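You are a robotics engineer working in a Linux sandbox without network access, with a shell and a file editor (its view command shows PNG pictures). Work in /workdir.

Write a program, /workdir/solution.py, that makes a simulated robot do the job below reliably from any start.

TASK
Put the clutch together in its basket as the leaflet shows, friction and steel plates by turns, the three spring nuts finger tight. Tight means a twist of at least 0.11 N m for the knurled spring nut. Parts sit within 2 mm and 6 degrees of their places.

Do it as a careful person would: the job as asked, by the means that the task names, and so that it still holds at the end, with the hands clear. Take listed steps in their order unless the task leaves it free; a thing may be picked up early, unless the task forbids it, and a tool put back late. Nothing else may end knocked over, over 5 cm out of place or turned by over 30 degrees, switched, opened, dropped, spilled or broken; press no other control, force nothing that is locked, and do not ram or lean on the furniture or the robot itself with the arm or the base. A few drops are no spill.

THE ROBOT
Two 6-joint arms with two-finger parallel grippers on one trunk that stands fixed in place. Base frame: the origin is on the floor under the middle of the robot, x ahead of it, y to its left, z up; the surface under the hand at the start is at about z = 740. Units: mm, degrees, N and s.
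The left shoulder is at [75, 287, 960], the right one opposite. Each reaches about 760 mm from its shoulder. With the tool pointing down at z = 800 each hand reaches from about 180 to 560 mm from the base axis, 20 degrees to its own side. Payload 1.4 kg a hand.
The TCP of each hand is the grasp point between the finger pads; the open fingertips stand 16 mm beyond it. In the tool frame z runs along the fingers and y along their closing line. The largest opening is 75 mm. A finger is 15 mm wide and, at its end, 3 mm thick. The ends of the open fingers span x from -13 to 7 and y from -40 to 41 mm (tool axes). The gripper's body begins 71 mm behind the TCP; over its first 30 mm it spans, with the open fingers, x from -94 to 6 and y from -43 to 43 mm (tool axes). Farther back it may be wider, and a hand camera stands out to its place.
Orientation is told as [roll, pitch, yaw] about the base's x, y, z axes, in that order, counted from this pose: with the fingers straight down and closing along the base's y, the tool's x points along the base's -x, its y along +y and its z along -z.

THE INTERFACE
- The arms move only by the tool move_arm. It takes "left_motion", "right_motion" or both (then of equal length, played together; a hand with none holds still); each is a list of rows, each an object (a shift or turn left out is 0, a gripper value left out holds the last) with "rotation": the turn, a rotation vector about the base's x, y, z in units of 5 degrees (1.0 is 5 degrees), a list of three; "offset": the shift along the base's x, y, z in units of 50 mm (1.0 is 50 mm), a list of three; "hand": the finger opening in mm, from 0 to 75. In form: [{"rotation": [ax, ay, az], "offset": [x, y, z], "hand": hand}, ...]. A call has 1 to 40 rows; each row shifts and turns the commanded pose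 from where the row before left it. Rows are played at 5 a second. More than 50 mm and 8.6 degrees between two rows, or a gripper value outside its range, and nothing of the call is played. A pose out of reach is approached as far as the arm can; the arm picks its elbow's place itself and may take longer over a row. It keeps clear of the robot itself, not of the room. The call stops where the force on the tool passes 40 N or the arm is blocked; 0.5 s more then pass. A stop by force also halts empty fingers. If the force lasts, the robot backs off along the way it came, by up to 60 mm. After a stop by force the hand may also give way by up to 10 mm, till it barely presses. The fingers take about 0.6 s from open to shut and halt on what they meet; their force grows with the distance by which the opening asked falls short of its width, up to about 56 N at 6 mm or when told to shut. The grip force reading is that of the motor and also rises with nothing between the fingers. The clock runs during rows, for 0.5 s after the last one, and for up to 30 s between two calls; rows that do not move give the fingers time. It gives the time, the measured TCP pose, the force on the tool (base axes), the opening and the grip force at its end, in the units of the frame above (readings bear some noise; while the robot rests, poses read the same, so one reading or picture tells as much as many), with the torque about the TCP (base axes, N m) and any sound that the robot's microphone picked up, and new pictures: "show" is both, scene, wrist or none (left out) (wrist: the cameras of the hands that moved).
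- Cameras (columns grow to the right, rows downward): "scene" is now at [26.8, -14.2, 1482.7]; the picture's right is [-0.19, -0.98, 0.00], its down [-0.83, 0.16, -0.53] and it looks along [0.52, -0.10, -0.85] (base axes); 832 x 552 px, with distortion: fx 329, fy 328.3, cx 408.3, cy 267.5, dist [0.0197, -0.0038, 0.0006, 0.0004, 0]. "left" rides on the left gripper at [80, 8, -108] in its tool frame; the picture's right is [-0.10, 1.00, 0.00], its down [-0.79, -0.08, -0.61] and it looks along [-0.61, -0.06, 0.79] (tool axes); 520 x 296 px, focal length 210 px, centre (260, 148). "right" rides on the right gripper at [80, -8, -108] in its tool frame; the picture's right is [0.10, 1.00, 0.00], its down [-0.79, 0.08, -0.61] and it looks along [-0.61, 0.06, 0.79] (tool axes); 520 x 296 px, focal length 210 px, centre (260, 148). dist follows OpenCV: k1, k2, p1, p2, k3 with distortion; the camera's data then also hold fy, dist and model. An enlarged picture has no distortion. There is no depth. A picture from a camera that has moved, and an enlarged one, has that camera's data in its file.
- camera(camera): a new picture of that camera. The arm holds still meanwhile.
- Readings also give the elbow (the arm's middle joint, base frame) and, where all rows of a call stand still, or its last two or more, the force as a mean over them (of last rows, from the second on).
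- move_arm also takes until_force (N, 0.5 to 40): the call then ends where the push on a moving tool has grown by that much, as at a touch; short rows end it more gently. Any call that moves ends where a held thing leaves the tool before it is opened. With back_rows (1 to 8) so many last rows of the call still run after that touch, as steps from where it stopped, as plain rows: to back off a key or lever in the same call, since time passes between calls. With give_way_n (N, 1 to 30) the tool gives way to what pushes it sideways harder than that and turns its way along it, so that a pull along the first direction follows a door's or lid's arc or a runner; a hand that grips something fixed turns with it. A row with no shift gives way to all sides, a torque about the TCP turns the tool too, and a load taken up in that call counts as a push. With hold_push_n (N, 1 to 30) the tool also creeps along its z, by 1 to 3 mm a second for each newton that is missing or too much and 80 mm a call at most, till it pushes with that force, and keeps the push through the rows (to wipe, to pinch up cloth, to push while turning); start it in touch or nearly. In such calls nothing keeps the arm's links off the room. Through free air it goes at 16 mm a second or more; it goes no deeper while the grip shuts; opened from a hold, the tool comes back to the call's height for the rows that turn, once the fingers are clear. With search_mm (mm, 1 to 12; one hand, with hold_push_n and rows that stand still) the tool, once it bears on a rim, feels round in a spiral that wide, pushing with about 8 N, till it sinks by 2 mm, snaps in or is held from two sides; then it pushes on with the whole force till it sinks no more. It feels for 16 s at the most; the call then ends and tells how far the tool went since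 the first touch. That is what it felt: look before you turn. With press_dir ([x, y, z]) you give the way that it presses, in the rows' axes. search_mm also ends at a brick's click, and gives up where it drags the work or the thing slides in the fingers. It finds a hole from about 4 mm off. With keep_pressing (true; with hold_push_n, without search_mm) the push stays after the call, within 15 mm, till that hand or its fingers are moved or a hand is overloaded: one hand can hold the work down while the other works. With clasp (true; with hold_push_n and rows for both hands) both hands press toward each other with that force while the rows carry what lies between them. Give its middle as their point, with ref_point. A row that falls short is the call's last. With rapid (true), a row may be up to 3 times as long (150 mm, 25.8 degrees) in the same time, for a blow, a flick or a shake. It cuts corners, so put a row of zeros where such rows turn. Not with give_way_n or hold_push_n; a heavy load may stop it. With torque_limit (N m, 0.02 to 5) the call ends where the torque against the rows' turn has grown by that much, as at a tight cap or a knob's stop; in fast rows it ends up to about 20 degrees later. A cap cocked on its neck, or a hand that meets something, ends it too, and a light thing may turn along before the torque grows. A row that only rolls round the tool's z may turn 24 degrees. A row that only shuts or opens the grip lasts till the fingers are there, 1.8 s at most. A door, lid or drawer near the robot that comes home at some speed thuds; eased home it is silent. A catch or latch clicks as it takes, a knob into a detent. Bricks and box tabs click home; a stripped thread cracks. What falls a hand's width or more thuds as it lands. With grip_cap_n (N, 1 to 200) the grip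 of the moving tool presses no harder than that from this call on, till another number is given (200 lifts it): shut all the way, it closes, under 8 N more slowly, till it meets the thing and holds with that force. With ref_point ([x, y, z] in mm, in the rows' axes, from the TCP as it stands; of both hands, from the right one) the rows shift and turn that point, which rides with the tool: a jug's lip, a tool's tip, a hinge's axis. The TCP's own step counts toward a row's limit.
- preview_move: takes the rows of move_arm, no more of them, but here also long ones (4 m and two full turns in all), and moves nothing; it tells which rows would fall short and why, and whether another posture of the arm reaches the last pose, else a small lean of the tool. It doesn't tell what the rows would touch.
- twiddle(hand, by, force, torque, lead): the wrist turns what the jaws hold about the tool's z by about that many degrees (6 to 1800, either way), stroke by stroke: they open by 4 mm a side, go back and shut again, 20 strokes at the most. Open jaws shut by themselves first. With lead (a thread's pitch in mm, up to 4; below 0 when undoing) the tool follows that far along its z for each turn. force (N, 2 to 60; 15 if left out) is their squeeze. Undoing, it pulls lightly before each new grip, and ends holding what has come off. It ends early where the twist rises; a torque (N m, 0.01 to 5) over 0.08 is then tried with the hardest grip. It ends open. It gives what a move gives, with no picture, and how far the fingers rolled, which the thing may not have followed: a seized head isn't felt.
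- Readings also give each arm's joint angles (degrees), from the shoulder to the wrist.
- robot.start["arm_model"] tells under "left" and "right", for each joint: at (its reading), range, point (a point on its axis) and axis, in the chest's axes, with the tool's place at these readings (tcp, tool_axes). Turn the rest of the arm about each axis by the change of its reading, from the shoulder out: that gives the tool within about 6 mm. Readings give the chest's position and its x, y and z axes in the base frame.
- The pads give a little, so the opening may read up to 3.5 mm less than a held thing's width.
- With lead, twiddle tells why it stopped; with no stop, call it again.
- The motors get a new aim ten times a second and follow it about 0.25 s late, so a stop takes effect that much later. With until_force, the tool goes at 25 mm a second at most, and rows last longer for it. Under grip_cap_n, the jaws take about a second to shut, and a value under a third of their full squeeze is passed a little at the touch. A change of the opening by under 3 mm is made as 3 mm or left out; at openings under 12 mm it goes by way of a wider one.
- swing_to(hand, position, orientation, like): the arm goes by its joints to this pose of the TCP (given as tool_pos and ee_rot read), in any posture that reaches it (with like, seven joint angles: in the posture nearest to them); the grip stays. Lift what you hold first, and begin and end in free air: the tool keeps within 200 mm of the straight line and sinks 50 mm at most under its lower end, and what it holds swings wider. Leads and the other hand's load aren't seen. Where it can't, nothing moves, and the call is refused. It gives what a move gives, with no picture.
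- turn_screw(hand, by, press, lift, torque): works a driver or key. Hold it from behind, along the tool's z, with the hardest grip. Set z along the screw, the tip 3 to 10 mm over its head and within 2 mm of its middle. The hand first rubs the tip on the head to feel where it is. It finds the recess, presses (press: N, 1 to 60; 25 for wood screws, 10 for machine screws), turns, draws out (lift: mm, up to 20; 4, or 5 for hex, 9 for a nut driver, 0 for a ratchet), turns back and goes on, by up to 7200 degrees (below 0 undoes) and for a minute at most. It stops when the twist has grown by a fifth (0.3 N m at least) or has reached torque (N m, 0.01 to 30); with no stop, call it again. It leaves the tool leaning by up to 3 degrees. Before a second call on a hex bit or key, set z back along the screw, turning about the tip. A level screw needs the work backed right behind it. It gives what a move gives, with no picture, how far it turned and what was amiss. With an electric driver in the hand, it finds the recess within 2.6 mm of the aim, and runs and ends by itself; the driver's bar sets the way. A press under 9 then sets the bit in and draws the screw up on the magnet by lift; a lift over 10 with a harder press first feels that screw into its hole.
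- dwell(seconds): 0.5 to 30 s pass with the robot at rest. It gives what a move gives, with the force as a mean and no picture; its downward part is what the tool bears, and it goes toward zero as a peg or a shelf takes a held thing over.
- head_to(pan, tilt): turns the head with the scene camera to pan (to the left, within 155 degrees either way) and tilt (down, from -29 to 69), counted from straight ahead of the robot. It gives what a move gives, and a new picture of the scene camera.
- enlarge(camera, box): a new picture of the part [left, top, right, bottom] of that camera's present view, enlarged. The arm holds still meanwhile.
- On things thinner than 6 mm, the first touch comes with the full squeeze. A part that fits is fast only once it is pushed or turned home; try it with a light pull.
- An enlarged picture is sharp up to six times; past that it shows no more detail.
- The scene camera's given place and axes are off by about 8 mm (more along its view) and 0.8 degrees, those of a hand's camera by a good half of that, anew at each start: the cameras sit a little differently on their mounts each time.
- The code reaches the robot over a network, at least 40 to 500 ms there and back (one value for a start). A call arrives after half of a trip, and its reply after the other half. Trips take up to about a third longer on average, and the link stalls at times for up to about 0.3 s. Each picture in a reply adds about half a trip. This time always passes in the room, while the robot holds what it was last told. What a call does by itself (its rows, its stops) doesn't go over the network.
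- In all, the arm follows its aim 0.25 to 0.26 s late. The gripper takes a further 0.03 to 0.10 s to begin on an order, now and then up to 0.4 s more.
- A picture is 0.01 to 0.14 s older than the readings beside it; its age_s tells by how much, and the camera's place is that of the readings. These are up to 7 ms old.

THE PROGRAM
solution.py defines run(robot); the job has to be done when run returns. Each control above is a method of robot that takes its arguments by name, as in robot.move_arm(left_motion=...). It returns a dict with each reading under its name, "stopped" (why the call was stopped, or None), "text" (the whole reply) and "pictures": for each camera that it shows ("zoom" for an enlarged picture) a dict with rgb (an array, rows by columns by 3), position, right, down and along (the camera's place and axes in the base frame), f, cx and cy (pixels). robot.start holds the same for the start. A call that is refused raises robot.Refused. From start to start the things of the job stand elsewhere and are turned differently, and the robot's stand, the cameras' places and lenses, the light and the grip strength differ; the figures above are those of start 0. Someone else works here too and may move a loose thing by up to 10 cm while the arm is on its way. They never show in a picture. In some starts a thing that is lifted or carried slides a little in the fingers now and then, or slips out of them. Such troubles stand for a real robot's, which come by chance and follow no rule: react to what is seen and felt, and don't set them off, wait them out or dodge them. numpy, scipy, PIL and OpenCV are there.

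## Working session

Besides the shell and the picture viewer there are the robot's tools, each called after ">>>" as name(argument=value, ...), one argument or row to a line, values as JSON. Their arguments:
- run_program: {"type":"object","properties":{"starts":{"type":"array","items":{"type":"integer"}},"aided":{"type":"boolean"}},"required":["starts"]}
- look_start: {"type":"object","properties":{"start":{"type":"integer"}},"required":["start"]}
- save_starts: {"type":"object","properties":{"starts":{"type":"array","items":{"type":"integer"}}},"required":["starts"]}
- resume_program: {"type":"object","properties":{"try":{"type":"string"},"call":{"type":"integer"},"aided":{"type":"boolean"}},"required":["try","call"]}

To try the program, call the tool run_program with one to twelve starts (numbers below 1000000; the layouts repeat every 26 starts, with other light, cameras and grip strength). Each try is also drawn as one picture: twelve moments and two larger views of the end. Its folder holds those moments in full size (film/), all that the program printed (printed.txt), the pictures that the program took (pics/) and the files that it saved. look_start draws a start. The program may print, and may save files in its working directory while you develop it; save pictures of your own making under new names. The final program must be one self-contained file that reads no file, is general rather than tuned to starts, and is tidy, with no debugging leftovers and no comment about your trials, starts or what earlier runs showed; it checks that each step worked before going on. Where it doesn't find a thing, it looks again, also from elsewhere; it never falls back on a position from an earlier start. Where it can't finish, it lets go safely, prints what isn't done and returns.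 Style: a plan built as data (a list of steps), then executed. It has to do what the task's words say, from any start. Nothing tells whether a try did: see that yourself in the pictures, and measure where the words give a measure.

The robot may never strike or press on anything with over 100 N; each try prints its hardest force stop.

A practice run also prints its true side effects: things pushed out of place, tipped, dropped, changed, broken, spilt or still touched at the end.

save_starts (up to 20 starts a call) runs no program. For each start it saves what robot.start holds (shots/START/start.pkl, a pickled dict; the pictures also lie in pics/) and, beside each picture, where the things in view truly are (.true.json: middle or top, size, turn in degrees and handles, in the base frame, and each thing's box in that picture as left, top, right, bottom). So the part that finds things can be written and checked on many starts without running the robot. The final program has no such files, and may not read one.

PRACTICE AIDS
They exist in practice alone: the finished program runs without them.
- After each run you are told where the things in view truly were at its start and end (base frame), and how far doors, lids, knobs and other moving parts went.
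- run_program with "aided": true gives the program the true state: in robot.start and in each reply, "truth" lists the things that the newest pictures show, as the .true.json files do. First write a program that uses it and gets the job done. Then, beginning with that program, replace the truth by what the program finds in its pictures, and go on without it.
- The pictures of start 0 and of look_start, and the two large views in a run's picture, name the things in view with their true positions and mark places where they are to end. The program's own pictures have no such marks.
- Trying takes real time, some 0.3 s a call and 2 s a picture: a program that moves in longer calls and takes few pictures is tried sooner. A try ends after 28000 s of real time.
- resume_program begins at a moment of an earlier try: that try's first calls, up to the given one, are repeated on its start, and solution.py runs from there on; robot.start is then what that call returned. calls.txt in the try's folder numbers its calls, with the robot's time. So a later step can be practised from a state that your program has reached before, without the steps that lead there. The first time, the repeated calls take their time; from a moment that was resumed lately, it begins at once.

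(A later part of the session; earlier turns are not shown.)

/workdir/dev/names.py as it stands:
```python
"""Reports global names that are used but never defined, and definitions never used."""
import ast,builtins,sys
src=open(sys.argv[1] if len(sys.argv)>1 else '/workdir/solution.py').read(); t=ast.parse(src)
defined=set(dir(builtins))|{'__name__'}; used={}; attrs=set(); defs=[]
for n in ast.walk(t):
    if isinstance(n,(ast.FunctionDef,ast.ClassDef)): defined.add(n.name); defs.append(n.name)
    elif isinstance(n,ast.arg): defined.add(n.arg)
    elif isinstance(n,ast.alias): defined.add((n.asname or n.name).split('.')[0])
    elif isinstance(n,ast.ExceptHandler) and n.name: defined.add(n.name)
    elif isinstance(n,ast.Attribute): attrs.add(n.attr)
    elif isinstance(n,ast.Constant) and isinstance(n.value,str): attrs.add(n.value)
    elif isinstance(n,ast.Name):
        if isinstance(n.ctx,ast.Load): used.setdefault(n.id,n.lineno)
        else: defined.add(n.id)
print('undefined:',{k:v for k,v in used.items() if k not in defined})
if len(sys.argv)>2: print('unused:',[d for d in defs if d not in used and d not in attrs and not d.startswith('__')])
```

```bash
cd /workdir && ls && wc -l src/*.py dev/*.py && cat dev/mk.sh && nproc
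```

```text
__pycache__
dev
dump.py
pics
runs
shots
solution.py
src
start0
   103 src/a_geometry.py
   265 src/b_shapes.py
    99 src/c_belief.py
   225 src/d_vision.py
   256 src/e_arm.py
   134 src/f_cell.py
   160 src/g_find.py
   117 src/h_plan.py
   185 src/i_handle.py
    98 src/j_nuts.py
   234 src/k_job.py
    16 dev/arm1.py
    22 dev/arm2.py
    28 dev/arm3.py
    46 dev/base.py
   156 dev/dbg.py
   111 dev/dbg_old.py
    25 dev/e1.py
    25 dev/e2.py
    38 dev/e3.py
    31 dev/e4.py
    34 dev/e5.py
    14 dev/ed.py
     6 dev/env.py
    14 dev/feas.py
    47 dev/fing.py
   196 dev/fit.py
     4 dev/gear.py
    43 dev/hx.py
     8 dev/hx1.py
    16 dev/hx2.py
     9 dev/hx3.py
    21 dev/hx4.py
    26 dev/hx5.py
    42 dev/kin.py
    21 dev/m2.py
    14 dev/meas0.py
    58 dev/meas1.py
    12 dev/mont.py
    16 dev/names.py
    22 dev/off.py
    17 dev/pic.py
    14 dev/plot.py
    21 dev/refit.py
   146 dev/shape.py
    10 dev/sp.py
    18 dev/sp2.py
     8 dev/sp3.py
     6 dev/sv.py
     6 dev/sv2.py
    19 dev/t1.py
    12 dev/t2.py
     8 dev/t3.py
    11 dev/t4.py
    14 dev/th.py
    61 dev/x1.py
    26 dev/x10.py
    67 dev/x2.py
    15 dev/x3.py
    24 dev/x4.py
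    34 dev/x5.py
    47 dev/x6.py
    93 dev/x7.py
    62 dev/x8.py
    39 dev/x9.py
     7 dev/y1.py
     4 dev/y2.py
  3786 total
#!/bin/bash
# mk.sh extra.py ... : builds solution.py from src modules plus extra files
cd /workdir; cat src/[a-z]_*.py "$@" > solution.py; python -m py_compile solution.py; python dev/names.py
2
```

```bash
cd /workdir && cat src/a_*.py src/b_*.py src/c_*.py
```

```text
"""Puts the clutch together: hub, friction and steel plates by turns, pressure plate, springs, nuts.

Outlines of the parts are fitted to the pictures. Each fit feeds one joint estimate of where the parts lie and of how
the arms and cameras differ from their readings, and the hands are steered by that estimate.
Lengths are in mm and angles in degrees. A frame is a 4 x 4 matrix; a motion is six numbers, a shift and a turn.
"""
import collections
import contextlib
import functools
import itertools
import math

import cv2
import numpy as np
from numpy.linalg import inv, norm

DEG = math.pi / 180
UP = np.array([0.0, 0.0, 1.0])


class Mishap(Exception):
    """Something went otherwise than planned; the step has to look again."""


# ---------------------------------------------------------------------------------------------------------- geometry

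def unit(v):
    return v / (norm(v, axis=-1, keepdims=True) + 1e-12)


def wrap(angle, period=360.0):
    return (angle + period / 2) % period - period / 2


def polar(r, angle, z=0.0):
    return np.array([r * math.cos(angle * DEG), r * math.sin(angle * DEG), z])


def bearing(v):
    return math.atan2(v[1], v[0]) / DEG


def rotation(turn):
    return cv2.Rodrigues(np.asarray(turn, float) * DEG)[0]


def frame(place=(0, 0, 0), axes=np.eye(3)):
    T = np.eye(4)
    T[:3, :3], T[:3, 3] = axes, place
    return T


def upright(place=(0, 0, 0), yaw=0.0):
    return frame(place, rotation(UP * yaw))


def tipped(angle, toward):
    """The axes of a thing whose top leans by angle toward a bearing."""
    return rotation(UP * toward) @ rotation([0, angle, 0])


def put(T, points):
    return np.asarray(points, float) @ T[:3, :3].T + T[:3, 3]


def moved(T, motion):
    return frame(T[:3, 3] + motion[:3], rotation(motion[3:]) @ T[:3, :3])


def raised(T, height):
    return frame(T[:3, 3] + UP * height, T[:3, :3])


def gap(A, B):
    """The motion that takes frame A to frame B."""
    return np.r_[B[:3, 3] - A[:3, 3], cv2.Rodrigues(B[:3, :3] @ A[:3, :3].T)[0].ravel() / DEG]


def apart(a, b):
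    """The level distance between two points."""
    return norm(a[:2] - b[:2])


def lean(T):
    return math.acos(np.clip(T[2, 2], -1, 1)) / DEG


def yaw_of(T):
    return bearing([T[0, 0] + T[1, 1], T[1, 0] - T[0, 1]])


def carried(rates, lever):
    """From the rates of motion of a frame, those of a point that rides on it at this lever."""
    return np.vstack([rates[:3] + np.cross(rates[3:].T, lever).T * DEG, rates[3:]])


def turned(axes, rates):
    return np.vstack([axes @ rates[:3], axes @ rates[3:]])


def tool_axes(heading, tilt, roll=0.0):
    """The tool's axes when it leans out by tilt toward heading."""
    return rotation(UP * heading) @ rotation([0, -tilt, 0]) @ rotation([roll, 0, 0]) @ np.diag([-1.0, 1, -1])

# ------------------------------------------------------------------------------------------------------------ shapes

class Round:
    """An upright cylinder; with cut, a round hole."""

    def __init__(self, r, z0, z1, at=(0, 0, 0), cut=False):
        self.r, self.z0, self.z1, self.at, self.cut = r, z0, z1, np.array(at, float), cut

    def covers(self, x, y):
        return (x - self.at[0]) ** 2 + (y - self.at[1]) ** 2 < self.r ** 2

    def edges(self):
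        n = int(20 + 3.2 * self.r)
        a = (np.arange(n) + 0.37) * 2 * math.pi / n
        out, along = np.c_[np.cos(a), np.sin(a), 0 * a], np.c_[-np.sin(a), np.cos(a), 0 * a]
        return [(self.at + self.r * out + z * UP, along) for z in (self.z0, self.z1)]


class Toothed(Round):
    """A round piece that hides things, but has no outline that can be fitted."""

    def edges(self):
        return []


class Bar:
    """A box that runs outward at an angle; with cut, a slot."""

    def __init__(self, angle, r0, r1, width, z0, z1, cut=False, aside=0.0):
        self.u, self.v, self.aside = polar(1, angle), polar(1, angle + 90), aside
        self.r0, self.r1, self.half, self.z0, self.z1, self.cut = r0, r1, width / 2, z0, z1, cut

    def covers(self, x, y):
        u, v = x * self.u[0] + y * self.u[1], x * self.v[0] + y * self.v[1]
        return (u > self.r0) & (u < self.r1) & (np.abs(v - self.aside) < self.half)

    def edges(self):
        c = [r * self.u + (self.aside + side * self.half) * self.v
             for r, side in ((self.r0, -1), (self.r1, -1), (self.r1, 1), (self.r0, 1))]
        level = [line(c[i] + z * UP, c[i - 1] + z * UP) for i in range(4) for z in (self.z0, self.z1)]
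        return level + [line(p + self.z0 * UP, p + self.z1 * UP) for p in c]


def line(a, b):
    """Points along a straight edge, with its direction at each."""
    n = int(1 + norm(b - a) / (1.2 if norm(b - a) < 30 else 2.5))
    return a + np.outer((np.arange(n) + 0.5) / n, b - a), np.tile(unit(b - a), (n, 1))


def jambs(angle, r, width, z0, z1):
    """The two upright edges where a slot cuts a round wall."""
    feet = [polar(math.sqrt(r * r - width * width / 4), angle) + polar(s * width / 2, angle + 90) for s in (-1, 1)]
    return [line(p + z0 * UP, p + z1 * UP) for p in feet]


class Shape:
    """A part built of solids and cuts, standing on z = 0: its edges, and what it hides.

    Its vagueness is how far even a good fit may be off: across the line of sight, along it, and in turn."""
    CELL, MARGINS = 0.25, (0.5, 1.5, 3.0, 6.0)
    VAGUENESS = (0.06, 0.25, 0.15)

    def __init__(self, solids, more_edges=()):
        self.solids = solids
        points, along = (np.vstack(a) for a in zip(*[e for s in solids for e in s.edges()], *more_edges))
        across = unit(np.cross(along, np.where(np.abs(along[:, 2:]) > 0.5, [1.0, 0, 0], UP)))
        a = (np.arange(12)[:, None] + 0.5) * math.pi / 6
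        around = across[:, None] * np.cos(a) + np.cross(along, across)[:, None] * np.sin(a)
        full = self.inside(points[:, None] + 0.2 * around)
        real = np.isin(full.sum(1), (2, 3, 4, 8, 9, 10))
        self.edges = points[real], along[real], unit((around * ~full[..., None]).sum(1))[real]
        self.size = np.abs(points[real, :2]).max() + 1 + self.MARGINS[-1]
        self.height = points[real, 2].max()
        grid = np.arange(-self.size, self.size, self.CELL) + self.CELL / 2
        x, y = np.meshgrid(grid, grid, indexing='ij')
        self.low, self.high = np.full(x.shape, 1e3, 'f4'), np.full(x.shape, -1e3, 'f4')
        for s in solids:
            m = s.covers(x, y)
            if s.cut:
                self.high[m] = np.minimum(self.high[m], s.z0)
            else:
                self.high[m], self.low[m] = np.maximum(self.high[m], s.z1), np.minimum(self.low[m], s.z0)
        self.high[self.high <= self.low] = -1e3
        discs = [cv2.getStructuringElement(cv2.MORPH_ELLIPSE, (int(2 * m / self.CELL) + 1,) * 2) for m in self.MARGINS]
        self.roofs = np.array([cv2.dilate(self.high, disc) + m for disc, m in zip(discs, self.MARGINS)])

    def cell(self, c):
        return np.clip(((c + self.size) / self.CELL).astype(int), 0, len(self.low) - 1)

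    def clearance(self, points):
        """The widest of the margins by which all these points can come down past the shape; 0 for none."""
        free = (points[:, 2] > self.roofs[:, self.cell(points[:, 0]), self.cell(points[:, 1])]).all(1)
        return max(np.array(self.MARGINS)[free], default=0.0)

    def inside(self, points):
        full = np.zeros(points.shape[:-1], bool)
        for s in self.solids:
            m = s.covers(points[..., 0], points[..., 1]) & (points[..., 2] > s.z0) & (points[..., 2] < s.z1)
            full = full & ~m if s.cut else full | m
        return full

    def outline(self, eye):
        """Edge points with their directions and open sides, the flanks of round pieces as seen from eye included."""
        points, outward = [np.zeros((0, 3))], [np.zeros((0, 3))]
        for s in self.solids:
            if type(s) is Round and not s.cut and s.z1 - s.z0 > 2.5:
                d = (eye - s.at)[:2]
                for side in (-1, 1):
                    out = polar(1, bearing(d) + side * math.acos(min(1, s.r / norm(d))) / DEG)
                    points.append(line(s.at + s.r * out + s.z0 * UP, s.at + s.r * out + s.z1 * UP)[0])
                    outward.append(0 * points[-1] + out)
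        points, outward = np.vstack(points), np.vstack(outward)
        real = self.inside(points - 0.2 * outward) & ~self.inside(points + 0.2 * outward)
        return [np.vstack([a, b[real]]) for a, b in zip(self.edges, (points, 0 * points + UP, outward))]

    def hides(self, points, eye):
        """Which of the points the shape hides from eye, both in its own frame."""
        box = [-self.size, -self.size, -0.1], [self.size, self.size, self.height]
        hidden, k, (x, y, z) = march(points, eye, box, 0.9)
        i, j = self.cell(x), self.cell(y)
        hidden[k] = ((z > self.low[i, j]) & (z < self.high[i, j])).any(1)
        return hidden


class Coil(Shape):
    """A spring. Its outline is that of the wire, which is wound closer at both ends; other things it hides as a tube."""
    VAGUENESS = (0.1, 0.7, 0.5)
    RADIUS, WIRE, TURNS, RISES = 6.3, 1.15, (0, 1, 5, 6), (1.2, 2.4, 17.6, 18.8)

    def outline(self, eye):
        t = np.linspace(0, self.TURNS[-1], 500)
        core = np.c_[self.RADIUS * np.cos(2 * math.pi * t), self.RADIUS * np.sin(2 * math.pi * t), np.interp(t, self.TURNS, self.RISES)]
        along, sight, edges = unit(np.gradient(core, axis=0)), unit(eye - core), []
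        for side in (-1, 1):
            points = core + side * self.WIRE * unit(np.cross(along, sight))
            shown = np.cumsum(norm(np.cross(np.gradient(points, axis=0), sight), axis=1))
            k = np.flatnonzero(np.diff(shown // 0.7))
            edges.append((points[k], along[k]))
        points, along = (np.vstack(a) for a in zip(*edges))
        hidden, k, (x, y, z) = march(points, eye, ([-8, -8, -1], [8, 8, self.height + 1]), 0.7)
        phase = np.arctan2(y, x) / (2 * math.pi) % 1
        turn = np.clip(np.round(np.interp(z, self.RISES, self.TURNS) - phase), 0, self.TURNS[-1] - 1) + phase
        hidden[k] = (np.hypot(np.hypot(x, y) - self.RADIUS, z - np.interp(turn, self.TURNS, self.RISES)) < 0.9 * self.WIRE).any(1)
        return points[~hidden], along[~hidden], 0 * points[~hidden]


class Patch(Shape):
    """A spring that is sought from afar, of which only the silhouette is fitted."""
    VAGUENESS = (0.4, 20.0, 4.0)

    def outline(self, eye):
        r, low, high = Coil.RADIUS - 0.1, Coil.WIRE + 0.5, self.height - Coil.WIRE
        points, along = Round(r, 0, 0).edges()[0]
        normal = unit(np.cross(along, eye - UP * self.height / 2))
        normal *= np.sign((normal * points).sum(1, keepdims=True))
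        edges = [(points + UP * np.where(normal[:, 2:] > 0, high, low) + Coil.WIRE * normal, along)]
        edges += [line(*[polar(r + Coil.WIRE, bearing(eye) + side, z) for z in (low, high)]) for side in (-90, 90)]
        points, along = (np.vstack(a) for a in zip(*edges))
        return points, along, 0 * points


def march(points, eye, box, step):
    """Samples the rays from the points to eye inside a box: a cleared flag per ray, those that enter, the samples."""
    way = unit(eye - points) + 1e-9
    a, b = (box[0] - points) / way, (box[1] - points) / way
    t0, t1 = np.maximum(np.minimum(a, b).max(1), 0.3), np.minimum(np.maximum(a, b).min(1), norm(eye - points, axis=1))
    k = np.flatnonzero(t1 > t0)
    t = np.minimum(t0[k, None] + np.arange(0, (t1 - t0)[k].max(initial=step), step), t1[k, None]).astype('f4')
    return np.zeros(len(points), bool), k, [points[k, c, None].astype('f4') + t * way[k, c, None].astype('f4') for c in range(3)]


class Fingers:
    """The two fingers in the tool frame, given by sections from the root to the tip."""
    VAGUENESS = Shape.VAGUENESS
    Z, FRONT, BACK, INNER, OUTER = (-59, -11, 16), 7.0, (-74.7, -28.2, -5.1), (4.5, 0.6, 0.0), (27.3, 7.65, 2.9)

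    def __init__(self):
        self.width = 75.0

    def corner(self, z, side, back, outer):
        x = np.interp(z, self.Z, self.BACK) if back else self.FRONT
        return np.array([x, side * (self.width / 2 + np.interp(z, self.Z, self.OUTER if outer else self.INNER)), z])

    def outline(self, eye):
        edges = []
        for side in (-1, 1):
            edges.append(line(self.corner(16, side, False, False), self.corner(16, side, False, True)))
            for z0, z1 in ((16, -11), (-11, -35)):
                edges.append(line(self.corner(z0, side, False, True), self.corner(z1, side, False, True)))
                edges.append(line(*[self.corner(z, side, side * eye[1] < self.width / 2, False) for z in (z0, z1)]))
        points, along = (np.vstack(a) for a in zip(*edges))
        return points, along, 0 * points

    @classmethod
    @functools.lru_cache(maxsize=None)
    def skin(cls, width):
        """Points all over the fingers at an opening, and over the gripper's front and its camera."""
        points = list(itertools.product((7, -45, -94), np.arange(-60, 61, 8), (-60, -80, -100)))
        points += itertools.product((66, 80, 94), (-22, -11, 0, 11, 22), (-122, -108, -97))
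        for z in np.r_[np.arange(16, -11, -1.5), np.arange(-11, -60, -4)]:
            back, inner, outer = (np.interp(z, cls.Z, a) for a in (cls.BACK, cls.INNER, cls.OUTER))
            ys = width / 2 + np.linspace(inner, outer, int(2 + (outer - inner) / 3))
            points += itertools.product(np.linspace(back, cls.FRONT, 7), np.r_[ys, -ys], [z])
        return np.array(points, float)

    def inside(self, x, y, z, margin):
        y = np.abs(y) - self.width / 2
        finger = ((x > np.interp(z, self.Z, self.BACK) - margin) & (z < 16 + margin)
                  & (y > np.interp(z, self.Z, self.INNER) - margin) & (y < np.interp(z, self.Z, self.OUTER) + margin))
        return (x < self.FRONT + margin) & (finger | (z < self.Z[0]))

    def hides(self, points, eye):
        hidden, k, samples = march(points, eye, ([-95, -66, -150], [8, 66, 17]), 1.5)
        hidden[k] = self.inside(*samples, 0.7).any(1)
        return hidden


TIP = np.array([Fingers.FRONT, 0.0, Fingers.Z[-1]])
SIX, THREE = range(30, 390, 60), (0, 120, 240)
STUD_CIRCLE = 22.5

SHAPES = {
    'basket': Shape(
        [Round(60.15, 36, 59.1), Round(55, 36, 59.1, cut=True)]
        + [Bar(a, 50, 65, w, z0, z1, cut=True) for a in SIX for w, z0, z1 in ((13.2, 36, 57.2), (15.4, 57.2, 59.1))]
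        + [Bar(0, -68, 68, 136, 0, 11.4), Toothed(68, 22, 32.3), Round(60.1, 32.4, 36), Round(7, 36, 50.4), Round(5.4, 50.4, 52)]
        + [Bar(a + 60, 5, 9.8, 4.1, 36, 47.1) for a in THREE],
        [e for a in SIX for r in (55, 60.15) for e in jambs(a, r, 13.2, 36, 57.2)]),
    'hub': Shape(
        [Round(37, 4, 17), Round(36.05, 17, 18.25), Round(29.45, 4, 18.25, cut=True)]
        + [Bar(a, 33.05, 40, w, z0, z1, cut=True) for a in SIX for w, z0, z1 in ((9.1, 4, 17), (10.8, 17, 18.25))]
        + [Round(53, 0, 4), Round(14, 4, 11), Round(7.4, 0, 11, cut=True)]
        + [Bar(a + 60, 5, 10.25, 4.8, 0, 11, cut=True) for a in THREE]
        + [Round(r, z0, z1, polar(STUD_CIRCLE, a)) for a in THREE for r, z0, z1 in ((4.5, 4, 38.3), (2.9, 38.3, 50.3))],
        [e for a in SIX for e in jambs(a, 37, 9.1, 4, 17)]),
    'friction plate': Shape([Round(54, 0, 3.2), Round(41.5, 0, 3.2, cut=True)] + [Bar(a, 50, 59.9, 12.1, 0.6, 2.5) for a in SIX]),
    'steel plate': Shape([Round(54, 0, 1.9), Round(37.75, 0, 1.9, cut=True)] + [Bar(a, 33.75, 40, 8.15, 0, 1.9) for a in SIX]),
    'pressure plate': Shape(
        [Round(53.5, 0, 4.1), Round(52.3, 4.1, 6.2), Round(49.1, 4.1, 6.2, cut=True), Round(7.95, 4.1, 19.2)]
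        + [Round(5.05, 0, 4.1, polar(STUD_CIRCLE, a), cut=True) for a in THREE] + [Bar(a + 60, 5, 51, 3, 4.1, 6.15) for a in THREE]),
    'rails': Shape([Bar(90, -58, 58, 6, 0, 9, aside=x) for x in (-20, 20)]),
    'peg': Shape([Round(4, 0, 9)]),
    'spring': Coil([Round(7.5, 0, 20), Round(5.3, 0, 20, cut=True)]),
    'patch': Patch([Round(7.5, 0, 20)]),
    'nut': Shape([Round(9, 0, 13), Round(3.5, 0, 13, cut=True)]),
}
RINGS, SMALL = ('friction plate', 'steel plate'), ('spring', 'nut')

# The board that carries the basket: about how high its top is, and its build in the basket's frame.
BOARD = 749.0
BOARD_MIDDLE, BOARD_HALF, BOARD_THICKNESS, PEGS = (-70, 0), (165, 380), 9.0, ((-115, -90), (-115, -140), (-115, -190))

# Weight in N; the turn after which a part looks the same; the stations on its way in, as the height of its underside
# in the basket and how far its free side dips; the points, counted toward the grip, that tell whether it has got
# there; the push, the reach and the twist with which it is worked in; for how many rounds, and in how many tries.
Kind = collections.namedtuple('Kind', 'weight period stations probes press reach twist rounds tries')
KINDS = {
    'hub': Kind(1.7, 120, ((62, 0), (49, 0), (36, 0)), (0,), 1.5, 1.5, 2.0, 4, 3),
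    'friction plate': Kind(0.3, 60, ((63.5, 2.5), (56, 2.5), (54.5, 0)), (0, 57), 1.2, 1.8, 1.3, 3, 2),
    'steel plate': Kind(0.7, 60, ((64, 3), (55.7, 7.2)), (-35,), 1.2, 1.8, 1.5, 2, 1),
    'pressure plate': Kind(1.0, 120, ((90, 0), (76, 0), (70, 0)), (0,), 1.2, 1.5, 2.0, 4, 3),
    'spring': Kind(0.05, 15, ((90, 0), (76, 0), (69, 0)), (0,), 1.0, 1.5, 0.0, 4, 3),
    'nut': Kind(0.2, 15, ((90, 0), (84.3, 0)), (0,), 1.2, 2.2, 0.0, 4, 3),
}

# ---------------------------------------------------------------------------------------------------- joint estimate

class Belief:
    """The joint uncertainty of all links, kept by a Kalman filter."""

    def __init__(self):
        self.cov, self.links = np.zeros((0, 0)), []

    def admit(self, link, size):
        self.links.append(link)
        self.cov = np.pad(self.cov, (0, size))
        return slice(len(self.cov) - size, len(self.cov))

    def dismiss(self, link):
        self.cov = np.delete(np.delete(self.cov, link.at, 0), link.at, 1)
        self.links.remove(link)
        start = 0
        for other in self.links:
            other.at = slice(start, start + other.at.stop - other.at.start)
            start = other.at.stop

    def learn(self, camera, sightings):
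        """Takes in sightings: (link, its frame in the camera's, the information and the pull of the picture on it)."""
        links, frames, informations, pulls = zip(*sightings)
        H = np.zeros((6 * len(links),) * 2)
        for i, information in enumerate(informations):
            H[6 * i:6 * i + 6, 6 * i:6 * i + 6] = information
        done = np.zeros(len(self.cov))
        for _ in range(3):
            now, rates = zip(*[link.seen_from(camera) for link in links])
            J = np.vstack(rates)
            off = np.concatenate([gap(a, b) for a, b in zip(frames, now)]) - J @ done
            gain = self.cov @ J.T @ inv(np.eye(len(H)) + H @ J @ self.cov @ J.T)
            step = gain @ (np.concatenate(pulls) - H @ off) - done
            for link in self.links:
                link.absorb(step[link.at])
            done += step
        self.cov = self.cov - gain @ H @ J @ self.cov
        self.cov = (self.cov + self.cov.T) / 2


class Link:
    """A frame that rides on a parent, at a place known up to sigma along and about its own axes."""

    def __init__(self, belief, parent, local, sigma, shape=None):
        self.belief, self.shape, self.score = belief, shape, 0.0
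        self.at = belief.admit(self, len(sigma))
        self.hang(parent, local, sigma)

    def hang(self, parent, local, sigma):
        self.parent, self.local = parent, local
        self.loosen(sigma, keep=0.0)

    def loosen(self, sigma, keep=1.0):
        cov = self.belief.cov
        cov[self.at] *= keep
        cov[:, self.at] *= keep
        cov[self.at, self.at] += np.diag(np.square(sigma))

    def jostle(self, pivot, sigma):
        """Allows for a motion along and about the parent's axes, at a pivot in the parent's frame."""
        rates = turned(self.local[:3, :3].T, carried(np.diag(sigma), self.local[:3, 3] - pivot))
        self.belief.cov[self.at, self.at] += rates @ rates.T

    def absorb(self, step):
        self.local = self.local @ moved(np.eye(4), step)

    def own_rates(self):
        return turned(self.local[:3, :3], np.eye(6))

    @property
    def T(self):
        return self.local if self.parent is None else self.parent.T @ self.local

    @property
    def place(self):
        return self.T[:3, 3]

    def state(self):
        """The frame, and its rates of motion with each unknown."""
        T, rates = self.parent.state() if self.parent else (np.eye(4), np.zeros((6, len(self.belief.cov))))
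        rates = carried(rates, T[:3, :3] @ self.local[:3, 3])
        rates[:, self.at] = turned(T[:3, :3], self.own_rates())
        return T @ self.local, rates

    def seen_from(self, other):
        (A, a), (B, b) = other.state(), self.state()
        return inv(A) @ B, turned(A[:3, :3].T, b - carried(a, B[:3, 3] - A[:3, 3]))

    def fit(self, view, links, screens):
        """Fits these links, of which this is the first, to a view."""
        return Fit(view, links, screens).search()

    def doubt(self, other):
        """How far the place relative to another link may be off, as a standard deviation."""
        J = self.seen_from(other)[1][:3]
        return math.sqrt(np.linalg.eigvalsh(J @ self.belief.cov @ J.T)[-1])
```

```bash
cd /workdir && cat src/d_*.py src/e_*.py
```

```text
# ------------------------------------------------------------------------------------------------------------ vision

def told_frame(picture):
    u, _, v = np.linalg.svd(np.c_[picture['right'], picture['down'], picture['along']])
    return frame(picture['position'], u @ v)


def tint(rgb, kind):
    """How surely each pixel has the red of a spring or the gold of a nut, from 0 to 1."""
    r, g, b = np.moveaxis(rgb.astype('f4'), -1, 0)
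    excess = r - np.maximum(g, b) if kind == 'spring' else g - b - 2 * np.maximum(r - 1.5 * g, 0) - np.maximum(g - r, 0)
    return np.clip((excess / (r + g + b + 12) - 0.17) / 0.16, 0, 1)


class View:
    """A picture without distortion, and the edges in it."""

    def __init__(self, rgb, f, centre, camera):
        self.rgb, self.f, self.centre, self.camera, self.maps = rgb, f, centre, camera, []
        self.image = cv2.GaussianBlur(np.sqrt(rgb.astype('f4') + 8) * 16, (0, 0), 0.9)

    def pixel(self, points):
        """Where points given in the camera's frame are shown."""
        return self.centre + self.f * points[..., :2] / np.maximum(points[..., 2:], 1)

    def shown(self, points):
        """Where points given in the base frame are shown."""
        return self.pixel(put(inv(self.camera.T), points))

    def hit(self, uv, height):
        """Where the ray through a pixel comes down to that height."""
        T = self.camera.T
        ray = T[:3, :3] @ np.r_[(uv - self.centre) / self.f, 1]
        return T[:3, 3] + ray * (height - T[2, 3]) / min(ray[2], -0.01)

    def scale(self, point):
        """Pixels a mm at a point."""
        return self.f[0] / max(put(inv(self.camera.T), point)[2], 60)

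    def normals(self, points, along):
        """Where edge points given in the camera's frame are shown, and the edges' normals there."""
        uv = self.pixel(points)
        return uv, unit((self.pixel(points + 0.1 * along) - uv)[:, ::-1] * [1, -1])

    def within(self, uv, margin):
        return ((uv > margin) & (uv < np.array(self.image.shape[1::-1]) - 1 - margin)).all(-1)

    def peaks(self, uv, normal, reach):
        """Offsets and strengths of the three clearest edges across each point."""
        s = np.arange(-reach - 2, reach + 3)
        total = 0
        for t in (-1.5, 0, 1.5):
            xy = ((uv + t * normal[:, ::-1] * [-1, 1])[:, None] + s[:, None] * normal[:, None]).astype('f4')
            total = total + cv2.remap(self.image, xy[..., 0], xy[..., 1], cv2.INTER_LINEAR, borderMode=cv2.BORDER_REPLICATE)
        slope = norm(total[:, 2:] - total[:, :-2], axis=2) / (6 * math.sqrt(3))
        a, b, c = slope[:, :-2], slope[:, 1:-1], slope[:, 2:]
        nearby = cv2.dilate(slope, np.ones((1, 9), 'u1'))[:, 1:-1]
        strength = np.where((b >= a) & (b > c) & (b > 0.3 * nearby) & (b > 1), b, 0)
        offset = s[2:-2] + np.clip(0.5 * (a - c) / np.minimum(a - 2 * b + c, -1e-6), -1, 1)
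        k = np.argsort(-strength, axis=1)[:, :3]
        return np.take_along_axis(offset, k, 1), np.take_along_axis(strength, k, 1)

    def edge_maps(self):
        """How clearly an edge runs through each place of the picture at half size, for eight directions."""
        if not self.maps:
            gx, gy = (cv2.Sobel(self.image, cv2.CV_32F, a, 1 - a) / 8 for a in (1, 0))
            xx, xy, yy = (gx * gx).mean(2), (gx * gy).mean(2), (gy * gy).mean(2)
            for i in range(8):
                c, s = math.cos(i * math.pi / 8), math.sin(i * math.pi / 8)
                g = np.maximum(c * c * xx + 2 * c * s * xy + s * s * yy, 0)
                m = cv2.GaussianBlur((g / (xx + yy + 1e-6)) ** 4 * g / (g + 6), (0, 0), 1.6)
                m = cv2.resize(m, None, fx=0.5, fy=0.5, interpolation=cv2.INTER_AREA)
                self.maps.append(m - 0.7 * cv2.blur(m, (15, 15)))
        return self.maps

    def slide(self, uv, normal, reach):
        """The mean edge score of these points for each shift within reach, and the shifts."""
        r = int(reach / 2) + 1
        way = np.round(np.arctan2(normal[:, 1], normal[:, 0]) / math.pi * 8).astype(int) % 8
        score = np.zeros((2 * r + 1, 2 * r + 1), 'f4')
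        inside = self.within(uv, 0)
        for i, m in enumerate(self.edge_maps()):
            m = cv2.copyMakeBorder(m, r, r + 1, r, r + 1, cv2.BORDER_CONSTANT, value=0)
            for u, v in np.round(uv[(way == i) & inside] / 2 - 0.25).astype(int):
                score += m[v:v + 2 * r + 1, u:u + 2 * r + 1]
        steps = 2.0 * np.arange(-r, r + 1)
        return score / max(inside.sum(), 0.7 * len(uv), 1), np.stack(np.meshgrid(steps, steps), -1)


class RedView(View):
    """Only the red things of a view, as filled patches, at three pixels a mm or less near a point."""

    def __init__(self, view, point):
        shrink = min(1.0, 3 / view.scale(point))
        red = tint(cv2.resize(view.rgb, None, fx=shrink, fy=shrink, interpolation=cv2.INTER_AREA), 'spring')
        size = int(2.8 * shrink * view.scale(point)) * 2 + 1
        red = cv2.morphologyEx(red, cv2.MORPH_CLOSE, cv2.getStructuringElement(cv2.MORPH_ELLIPSE, (size, size)))
        super().__init__(np.dstack([200 * red ** 2] * 3), view.f * shrink, (view.centre + 0.5) * shrink - 0.5, view.camera)


class Fit:
    """Lays the outlines of some bodies onto a view. They move with z, which the belief holds to be standard normal."""

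    def __init__(self, view, bodies, screens=()):
        self.view, self.count = view, len(bodies)
        self.links = list(bodies) + [s for s in screens if s not in bodies]
        self.start, rates = zip(*[link.seen_from(view.camera) for link in self.links])
        cov = np.vstack(rates) @ view.camera.belief.cov @ np.vstack(rates[:self.count]).T
        spread, ways = np.linalg.eigh(cov[:6 * self.count])
        self.basis = (cov @ ways[:, spread > 1e-5] / np.sqrt(spread[spread > 1e-5])).reshape(len(self.links), 6, -1)
        self.z = np.zeros(self.basis.shape[2])
        self.seen, self.shares, self.scores, self.score = {}, {}, {}, 0.0

    def frame(self, i):
        return moved(self.start[i], self.basis[i] @ self.z)

    def select(self, most):
        """Picks about so many edge points of each body that nothing hides."""
        frames = [self.frame(i) for i in range(len(self.links))]
        backs = [inv(T) for T in frames]
        self.seen, self.shares = {}, {}
        for i, body in enumerate(self.links[:self.count]):
            points, along, outward = body.shape.outline(backs[i][:3, 3])
            probes = put(frames[i], points + 0.35 * outward)
            inside = self.view.within(self.view.pixel(probes), 3) & (probes[:, 2] > 30)
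            k = np.flatnonzero(inside)[::1 + inside.sum() // (2 * most)]
            if outward.any():
                k = k[~body.shape.hides(put(backs[i], probes[k]), backs[i][:3, 3])]
            facing = len(k)
            for link, back in zip(self.links, backs):
                if link is not body:
                    k = k[~link.shape.hides(put(back, probes[k]), back[:3, 3])]
            self.shares[body] = inside.mean() * len(k) / max(facing, 1)
            if len(k) >= 12:
                self.seen[i] = points[k], along[k]

    def project(self, i):
        """The edge points of a body in the camera's frame and in the picture, and their normals there."""
        T = self.frame(i)
        points = put(T, self.seen[i][0])
        return (points, *self.view.normals(points, self.seen[i][1] @ T[:3, :3].T))

    def rates(self, i, points, normal):
        """How many pixels the points go along normal as the body moves."""
        n = normal * self.view.f / points[:, 2:]
        pull = np.c_[n, -(n * points[:, :2]).sum(1) / points[:, 2]]
        return np.c_[pull, np.cross(points - self.frame(i)[:3, 3], pull) * DEG]

    def match(self, i, sigma):
        """The information and the pull that the edges within about sigma pixels give, and how well each point matches."""
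        points, uv, normal = self.project(i)
        offset, strength = self.view.peaks(uv, normal, int(2 * sigma + 2))
        weight = strength / (strength + 3) * np.exp(-offset ** 2 / (2 * sigma ** 2))
        best = np.arange(len(weight)), weight.argmax(1)
        J = self.rates(i, points, normal)
        weighted = J.T * weight[best] * 4 / (2 + sigma) ** 2
        return weighted @ J, weighted @ offset[best], weight[best]

    def refine(self, sigmas):
        for sigma in sigmas:
            H, g = np.eye(len(self.z)), -self.z
            for i in self.seen:
                information, pull = self.match(i, sigma)[:2]
                H, g = H + self.basis[i].T @ information @ self.basis[i], g + self.basis[i].T @ pull
            self.z = self.z + np.linalg.solve(H, g)

    def rate(self):
        matches = {self.links[i]: self.match(i, 0.9)[2] for i in self.seen}
        self.scores = {body: float(m.mean()) for body, m in matches.items()}
        self.score = float(np.concatenate(list(matches.values())).mean()) if matches else 0.0
        return self.score

    def guesses(self, tries):
        """Random draws of z, each slid to where its outline meets most edges; the best first."""
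        rng, found = np.random.default_rng(0), []
        for attempt in range(tries):
            fresh = attempt <= tries / 2
            around = 0 * self.z if fresh else max(found, key=lambda f: f[0])[1]
            points = {i: self.project(i)[0] for i in self.seen}
            drift = np.array([np.vstack([self.rates(i, p, np.tile(axis, (len(p), 1))) @ self.basis[i]
                                         for i, p in points.items()]).mean(0) for axis in np.eye(2)])
            spread = drift @ drift.T + 4 * np.eye(2)
            follow = drift.T @ inv(spread)
            z = rng.normal(size=len(self.z)) * (0 if attempt == 0 else 1.1 if fresh else 0.5)
            self.z = z = around + z - follow @ drift @ z
            uv, normal = (np.vstack(a) for a in zip(*[self.project(i)[1:] for i in self.seen]))
            thin = 1 + len(uv) // 350
            reach = min(130, 3.3 * math.sqrt(spread.diagonal().max())) if fresh else 12
            score, shift = self.view.slide(uv[::thin], normal[::thin], reach)
            whole = shift + drift @ z
            score = score * (1 - 0.012 * ((whole @ inv(spread)) * whole).sum(-1))
            k = np.unravel_index(score.argmax(), score.shape)
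            found.append((float(score[k]), z + follow @ shift[k]))
        return [z for _, z in sorted(found, key=lambda f: -f[0])]

    def search(self):
        """Finds the best z and its score, from 0 to 1. The less is known, the more guesses are tried."""
        self.select(250)
        if not self.seen:
            return self
        play = max(norm(self.rates(i, *self.project(i)[::2]) @ self.basis[i], axis=1).mean() for i in self.seen)
        starts = [self.z] + (self.guesses(int(np.clip(2 * play, 6, 40)))[:1 if play < 4 else 3] if play > 1.5 else [])
        results = []
        for self.z in starts:
            self.select(300)
            self.refine((3, 3, 2, 2) if play > 3 else (2, 1.5))
            if play > 3:
                self.select(300)
            self.refine((1.5, 1.2, 1))
            results.append((self.rate() - 0.001 * self.z @ self.z, self.z, self.seen, self.shares))
        _, self.z, self.seen, self.shares = max(results, key=lambda r: r[0])
        self.rate()
        return self

    def commit(self):
        """Hands what the picture tells to the belief."""
        sightings = []
        for i in self.seen:
            information, pull, _ = self.match(i, 1.0)
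            (across, along, turn), ray = self.links[i].shape.VAGUENESS, np.r_[unit(self.frame(i)[:3, 3]), 0, 0, 0]
            soften = inv(np.eye(6) + information @ (np.diag([across] * 3 + [turn] * 3) ** 2 + along ** 2 * np.outer(ray, ray)))
            sightings.append((self.links[i], self.frame(i), soften @ information, soften @ pull))
        self.view.camera.belief.learn(self.view.camera, sightings)


# -------------------------------------------------------------------------------------------------------------- arms

class Chain:
    """The six moving joints of an arm, as its model tells them."""
    USED, STRETCHED = [0, 1, 3, 4, 5, 6], 14.0

    def __init__(self, model, chest):
        self.at, self.range = np.array(model['at'])[self.USED], np.array(model['range'], float)[self.USED]
        self.points = put(chest, np.array(model['point'])[self.USED])
        self.axes = unit(np.array(model['axis'])[self.USED]) @ chest[:3, :3].T
        u, _, v = np.linalg.svd(np.array(model['tool_axes']).T)
        self.tool = chest @ frame(model['tcp'], u @ v)
        self.range += [2, -2]
        self.range[2, 0] = self.STRETCHED

    def forward(self, q):
        """The tool's frame and its rates of motion with each joint."""
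        R, t, points, axes = np.eye(3), np.zeros(3), [], []
        for point, axis, angle in zip(self.points, self.axes, q - self.at):
            points.append(R @ point + t)
            axes.append(R @ axis)
            R = R @ rotation(axis * angle)
            t = points[-1] - R @ point
        T = frame(t, R) @ self.tool
        return T, np.vstack([np.cross(axes, T[:3, 3] - points).T * DEG, np.transpose(axes)])

    def inverse(self, goal, q):
        """The joint angles nearest to reaching goal, and what is missing."""
        weight, (low, high) = np.array([1, 1, 1, 3.5, 3.5, 3.5]), self.range.T
        for _ in range(40):
            T, J = self.forward(q)
            miss, J = gap(T, goal) * weight, J * weight[:, None]
            J = J * np.where(J.T @ miss > 0, q < high, q > low)
            step = np.linalg.solve(J.T @ J + (0.001 + 0.1 * norm(miss)) * np.eye(6), J.T @ miss)
            q, before = np.clip(q + step, low, high), q
            if np.abs(q - before).max() < 0.003:
                break
        return q, norm(miss)


class Joints(Link):
    """Where the joints truly bring the tool: each has an offset, sags under its load and lags by its play."""
    SIGMA = [3.0] * 6 + [0, 0.5, 0.5, 0.5, 0.3, 0] + [0.06] * 6

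    def __init__(self, belief, base, chain):
        super().__init__(belief, base, np.eye(4), self.SIGMA)
        self.chain, self.origin = chain, inv(base.local)
        self.errors = np.r_[np.zeros(12), -0.16, 0, 0, 0, -0.08, -0.08]
        self.q, self.side = chain.at, np.zeros(6)

    def side_at(self, q):
        """Against which side of its play each joint lies after going to q, from -1 to 1."""
        return np.clip(self.side + (q - self.q) / 0.18, -1, 1)

    def effects(self, q, side):
        T, J = self.chain.forward(q)
        load = carried(J, T[:3, :3] @ [-44, 0, -130])[2] / 5
        return np.hstack([np.eye(6), np.diag(load), np.diag(side)])

    def follow(self, q):
        self.side, self.q = self.side_at(q), q
        self.absorb(0)

    def absorb(self, step):
        self.errors = self.errors + step
        effects = self.effects(self.q, self.side)
        T, J = self.chain.forward(self.q + effects @ self.errors)
        self.local, self.rates = self.origin @ T, J @ effects

    def own_rates(self):
        return self.rates


class Arm:
    """One arm, steered joint by joint so that the friction of each can be made up for."""
    SCATTER = np.array([0.14, 0.25, 0.25, 0.25, 0.15, 0.15])
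    STIFFNESS = np.array([80e3, 80e3, 80e3, 10e3, 10e3, 10e3])
    FRICTION, DRAG = np.array([0.2, 1.15, 0.42, 0.7, 0.55, 0.55]), 0.3
    CRUISE = BOARD + 115
    UNMODELLED = np.array([0.6, 0.6, 0.6, 0.2, 0.2, 0.2])

    def __init__(self, robot, belief, side):
        self.robot, self.side, self.reading = robot, side, robot.start
        chest = frame(robot.start['chest position'], np.transpose(robot.start['chest axes']))
        self.chain = Chain(robot.start['arm_model'][side], chest)
        self.foot = self.chain.points[0]
        self.base = Link(belief, None, frame(self.foot), [12, 12, 12, 1, 1, 1])
        self.joints = Joints(belief, self.base, self.chain)
        self.hand = Link(belief, self.joints, np.eye(4), self.UNMODELLED, Fingers())
        self.lens = robot.start['pictures'][side]
        self.camera = Link(belief, self.hand, inv(self.told()) @ told_frame(self.lens), [4.5] * 3 + [0.5] * 3)
        self.friction, self.bias = self.FRICTION, np.array([0, 0, 0.1, 0.3, 0, 0])
        self.command, self.held = self.told(), None
        self.read(robot.start)

    def told(self):
        roll, pitch, yaw = self.reading[self.side + '_ee_rot']
        return frame(self.reading[self.side + '_tool_pos'], tool_axes(yaw, -pitch, roll))

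    @property
    def q(self):
        return self.joints.q

    @property
    def width(self):
        return self.hand.shape.width

    def read(self, reading):
        self.reading = reading
        q = self.chain.inverse(self.told(), np.array(reading[self.side + '_joint angles'])[Chain.USED])[0]
        keep = math.exp(-norm(q - self.q) / 25) if norm(q - self.q) > 0.02 else 1.0
        self.joints.follow(q)
        self.hand.local = moved(np.eye(4), keep * gap(np.eye(4), self.hand.local))
        self.hand.loosen(math.sqrt(1 - keep ** 2) * (self.UNMODELLED + 0.3), keep)
        self.hand.shape.width = reading[self.side + '_width']

    def solve(self, goal, near=None):
        """The joint readings at which the hand is at goal, and what is missing."""
        seed = self.q if near is None else near
        q, miss = self.chain.inverse(inv(self.base.T @ self.joints.origin) @ goal @ inv(self.hand.local), seed)
        rough = q - self.joints.effects(q, self.joints.side) @ self.joints.errors
        return q - self.joints.effects(rough, self.joints.side_at(rough)) @ self.joints.errors, miss

    def pose(self, q):
        """Where the hand is at these joint readings."""
        true = q + self.joints.effects(q, 0 * q) @ self.joints.errors
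        return self.base.T @ self.joints.origin @ self.chain.forward(true)[0] @ self.hand.local

    def track(self, goals):
        """The joint readings for a row of poses of the hand."""
        path = [self.q]
        for goal in goals:
            path.append(self.solve(goal, path[-1])[0])
        return path[1:]

    def play(self, commands, widths, **options):
        """Sends the joints through these angles, one row each where the limits allow."""
        rows = []
        for q, width in zip(commands, widths):
            T = self.chain.forward(np.clip(q, *self.chain.range.T))[0]
            motion, self.command = gap(self.command, T), T
            n = int(1 + max(norm(motion[:3]) / 48, norm(motion[3:]) / 8.4))
            row = {'offset': list(motion[:3] / 50 / n), 'rotation': list(motion[3:] / 5 / n)}
            rows += [row if width is None else dict(row, hand=float(width))] * n
        self.send(rows, **options)

    def send(self, rows, **options):
        for i in range(0, len(rows), 40):
            self.read(self.robot.move_arm(**{self.side + '_motion': rows[i:i + 40]}, **options))
            if self.reading['stopped']:
                self.command = self.told()
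                raise Mishap(self.reading['stopped'])
            if 'out of reach' in self.reading['text']:
                self.fall_short()

    def fall_short(self):
        """The robot has not followed the rows; its commanded pose is now the one that holds the arm where it is."""
        self.command = self.chain.forward(self.q + self.bias + self.friction * self.joints.side)[0]
        raise Mishap(f'the {self.side} arm has fallen short of a move')

    def lead_for(self, q, push):
        """How far each joint has to be led to bear what the hand holds, and to push with that or with the fingertips."""
        T, J = self.chain.forward(q)
        point, weight = (self.held.local[:3, 3], KINDS[self.held.kind].weight) if self.held else (TIP, 0.0)
        return carried(J, T[:3, :3] @ point)[:3].T @ (push + UP * weight) / DEG ** 2 / self.STIFFNESS

    def drive(self, path, width=None, pushes=0.0, touching=False):
        """Takes the joints along a path, leading each by its friction. Where it ends in free air, the lead is learnt."""
        commands, before, way = [], self.q, np.zeros(6)
        moving = np.abs(np.array(path) - self.q).max(0) > 0.03
        for q, push in zip(path, np.broadcast_to(pushes, (len(path), 3))):
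            way = np.where(np.abs(q - before) > 0.005, np.sign(q - before), way) * moving
            commands.append(q + self.bias + self.friction * way + self.lead_for(q, push))
            before = q
        self.play(commands, np.broadcast_to(width, len(path)))
        if not touching:
            if np.abs(path[-1] - self.q).max() > 4:
                self.fall_short()
            short = np.clip(path[-1] - self.q, -0.8, 0.8) * np.abs(way)
            self.bias = np.clip(self.bias + 0.3 * short, -1.4, 1.4)
            self.friction = np.clip(self.friction + 0.1 * short * way, 0.6 * self.FRICTION, 1.6 * self.FRICTION)

    def glide(self, *goals, pace=25.0, width=None):
        """Moves the hand along straight lines through the goals, by pace mm a row."""
        poses = []
        for here, goal in zip((self.hand.T,) + goals, goals):
            motion = gap(here, goal)
            n = int(1 + max(norm(motion[:3]), 4 * norm(motion[3:])) / pace)
            poses += [moved(here, motion * (i + 1) / n) for i in range(n)]
        self.drive(self.track(poses), width)

    def feel(self, goal, pivot, press, reach, twist, rows=30):
        """Takes the hand down to goal and works it to and fro there, about a pivot on the hand, under a light push."""
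        here, t = self.hand.T, np.arange(1.0, rows + 1)
        ahead = polar(1, bearing(here[:3, 3] - self.foot))
        swell = np.clip(np.minimum(t - 3, rows - t) / 4, 0, 1)
        waves = [swell * np.sin(2 * math.pi * t / period) for period in (7, 11, 5)]
        shifts = reach * (np.outer(waves[0], ahead) + 0.7 * np.outer(waves[1], np.cross(UP, ahead)))
        poses = []
        for share, shift, turn in zip(np.clip(t / 6, 0, 1), shifts, twist * waves[2]):
            T = moved(here, share * gap(here, goal))
            poses.append(upright(put(T, pivot) + shift, turn) @ frame(-put(T, pivot)) @ T)
        drag = self.DRAG * swell[:, None] * unit(np.gradient(shifts, axis=0))
        self.drive(self.track(poses), pushes=press * np.clip((t[:, None] - 3) / 4, 0, 1) * (drag - UP), touching=True)

    def relax(self):
        self.drive([self.q], touching=True)

    def lift(self, height=45.0):
        self.glide(raised(self.hand.T, height), pace=9)

    def aloft(self, T, near):
        """The joint readings for a pose, raised till hand and load pass over everything and drawn in to a bent elbow."""
        points = np.vstack([Fingers.skin(20)] + ([put(self.held.local, self.held.shape.edges[0])] if self.held else []))
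        T = raised(T, max(0.0, self.CRUISE - put(T, points)[:, 2].min()))
        for inward in range(0, 80, 5):
            q, miss = self.solve(frame(polar(-inward, bearing(T[:3, 3] - self.foot))) @ T, near)
            if q[2] > 25 and miss < 0.5:
                break
        return q

    def between(self, a, b):
        motion = gap(self.chain.forward(a)[0], self.chain.forward(b)[0])
        n = int(1 + max(norm(motion[:3]) / 28, norm(motion[3:]) / 6))
        return [a + (b - a) * (i + 1) / n for i in range(n)]

    def travel(self, goal, width=None):
        """Moves the hand to goal: up, across at a safe height, and down."""
        end, miss = self.solve(goal, self.ready(goal))
        if miss > 15:
            raise Mishap(f'the {self.side} hand cannot reach where it is to go')
        up, over = self.aloft(self.hand.T, self.q), self.aloft(goal, end)
        across = [self.aloft(self.pose(q), q) for q in self.between(up, over)]
        self.drive(self.between(self.q, up) + across + self.between(over, end), width)

    def ready(self, goal):
        """A plain posture that faces goal."""
        return np.array([bearing(goal[:3, 3] - self.foot), 45, 80, 20, 90, 0])

    def trim(self, now, goal, tolerance):
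        """Moves a frame that rides on the hand toward goal, by those joints that promise to leave the least miss."""
        T, J = self.chain.forward(self.q + self.joints.errors[:6])
        J = carried(J, now[:3, 3] - self.hand.place) / np.array(tolerance)[:, None]
        miss, options = gap(now, goal) / tolerance, []
        for chosen in list(itertools.product((0, 1), repeat=6))[1:]:
            A = J * chosen
            step = np.linalg.solve(A.T @ A + 0.02 * np.eye(6), A.T @ miss)
            options.append((norm(miss - A @ step) ** 2 + norm(A * self.SCATTER) ** 2, step))
        step = min(options, key=lambda o: o[0])[1]
        play = -self.joints.errors[12:] * (np.sign(step) - self.joints.side) * (step != 0)
        self.drive([self.q + step + play])

    def grip(self, width, force=200):
        self.send([{'hand': float(width)}] * 2, grip_cap_n=force)
```

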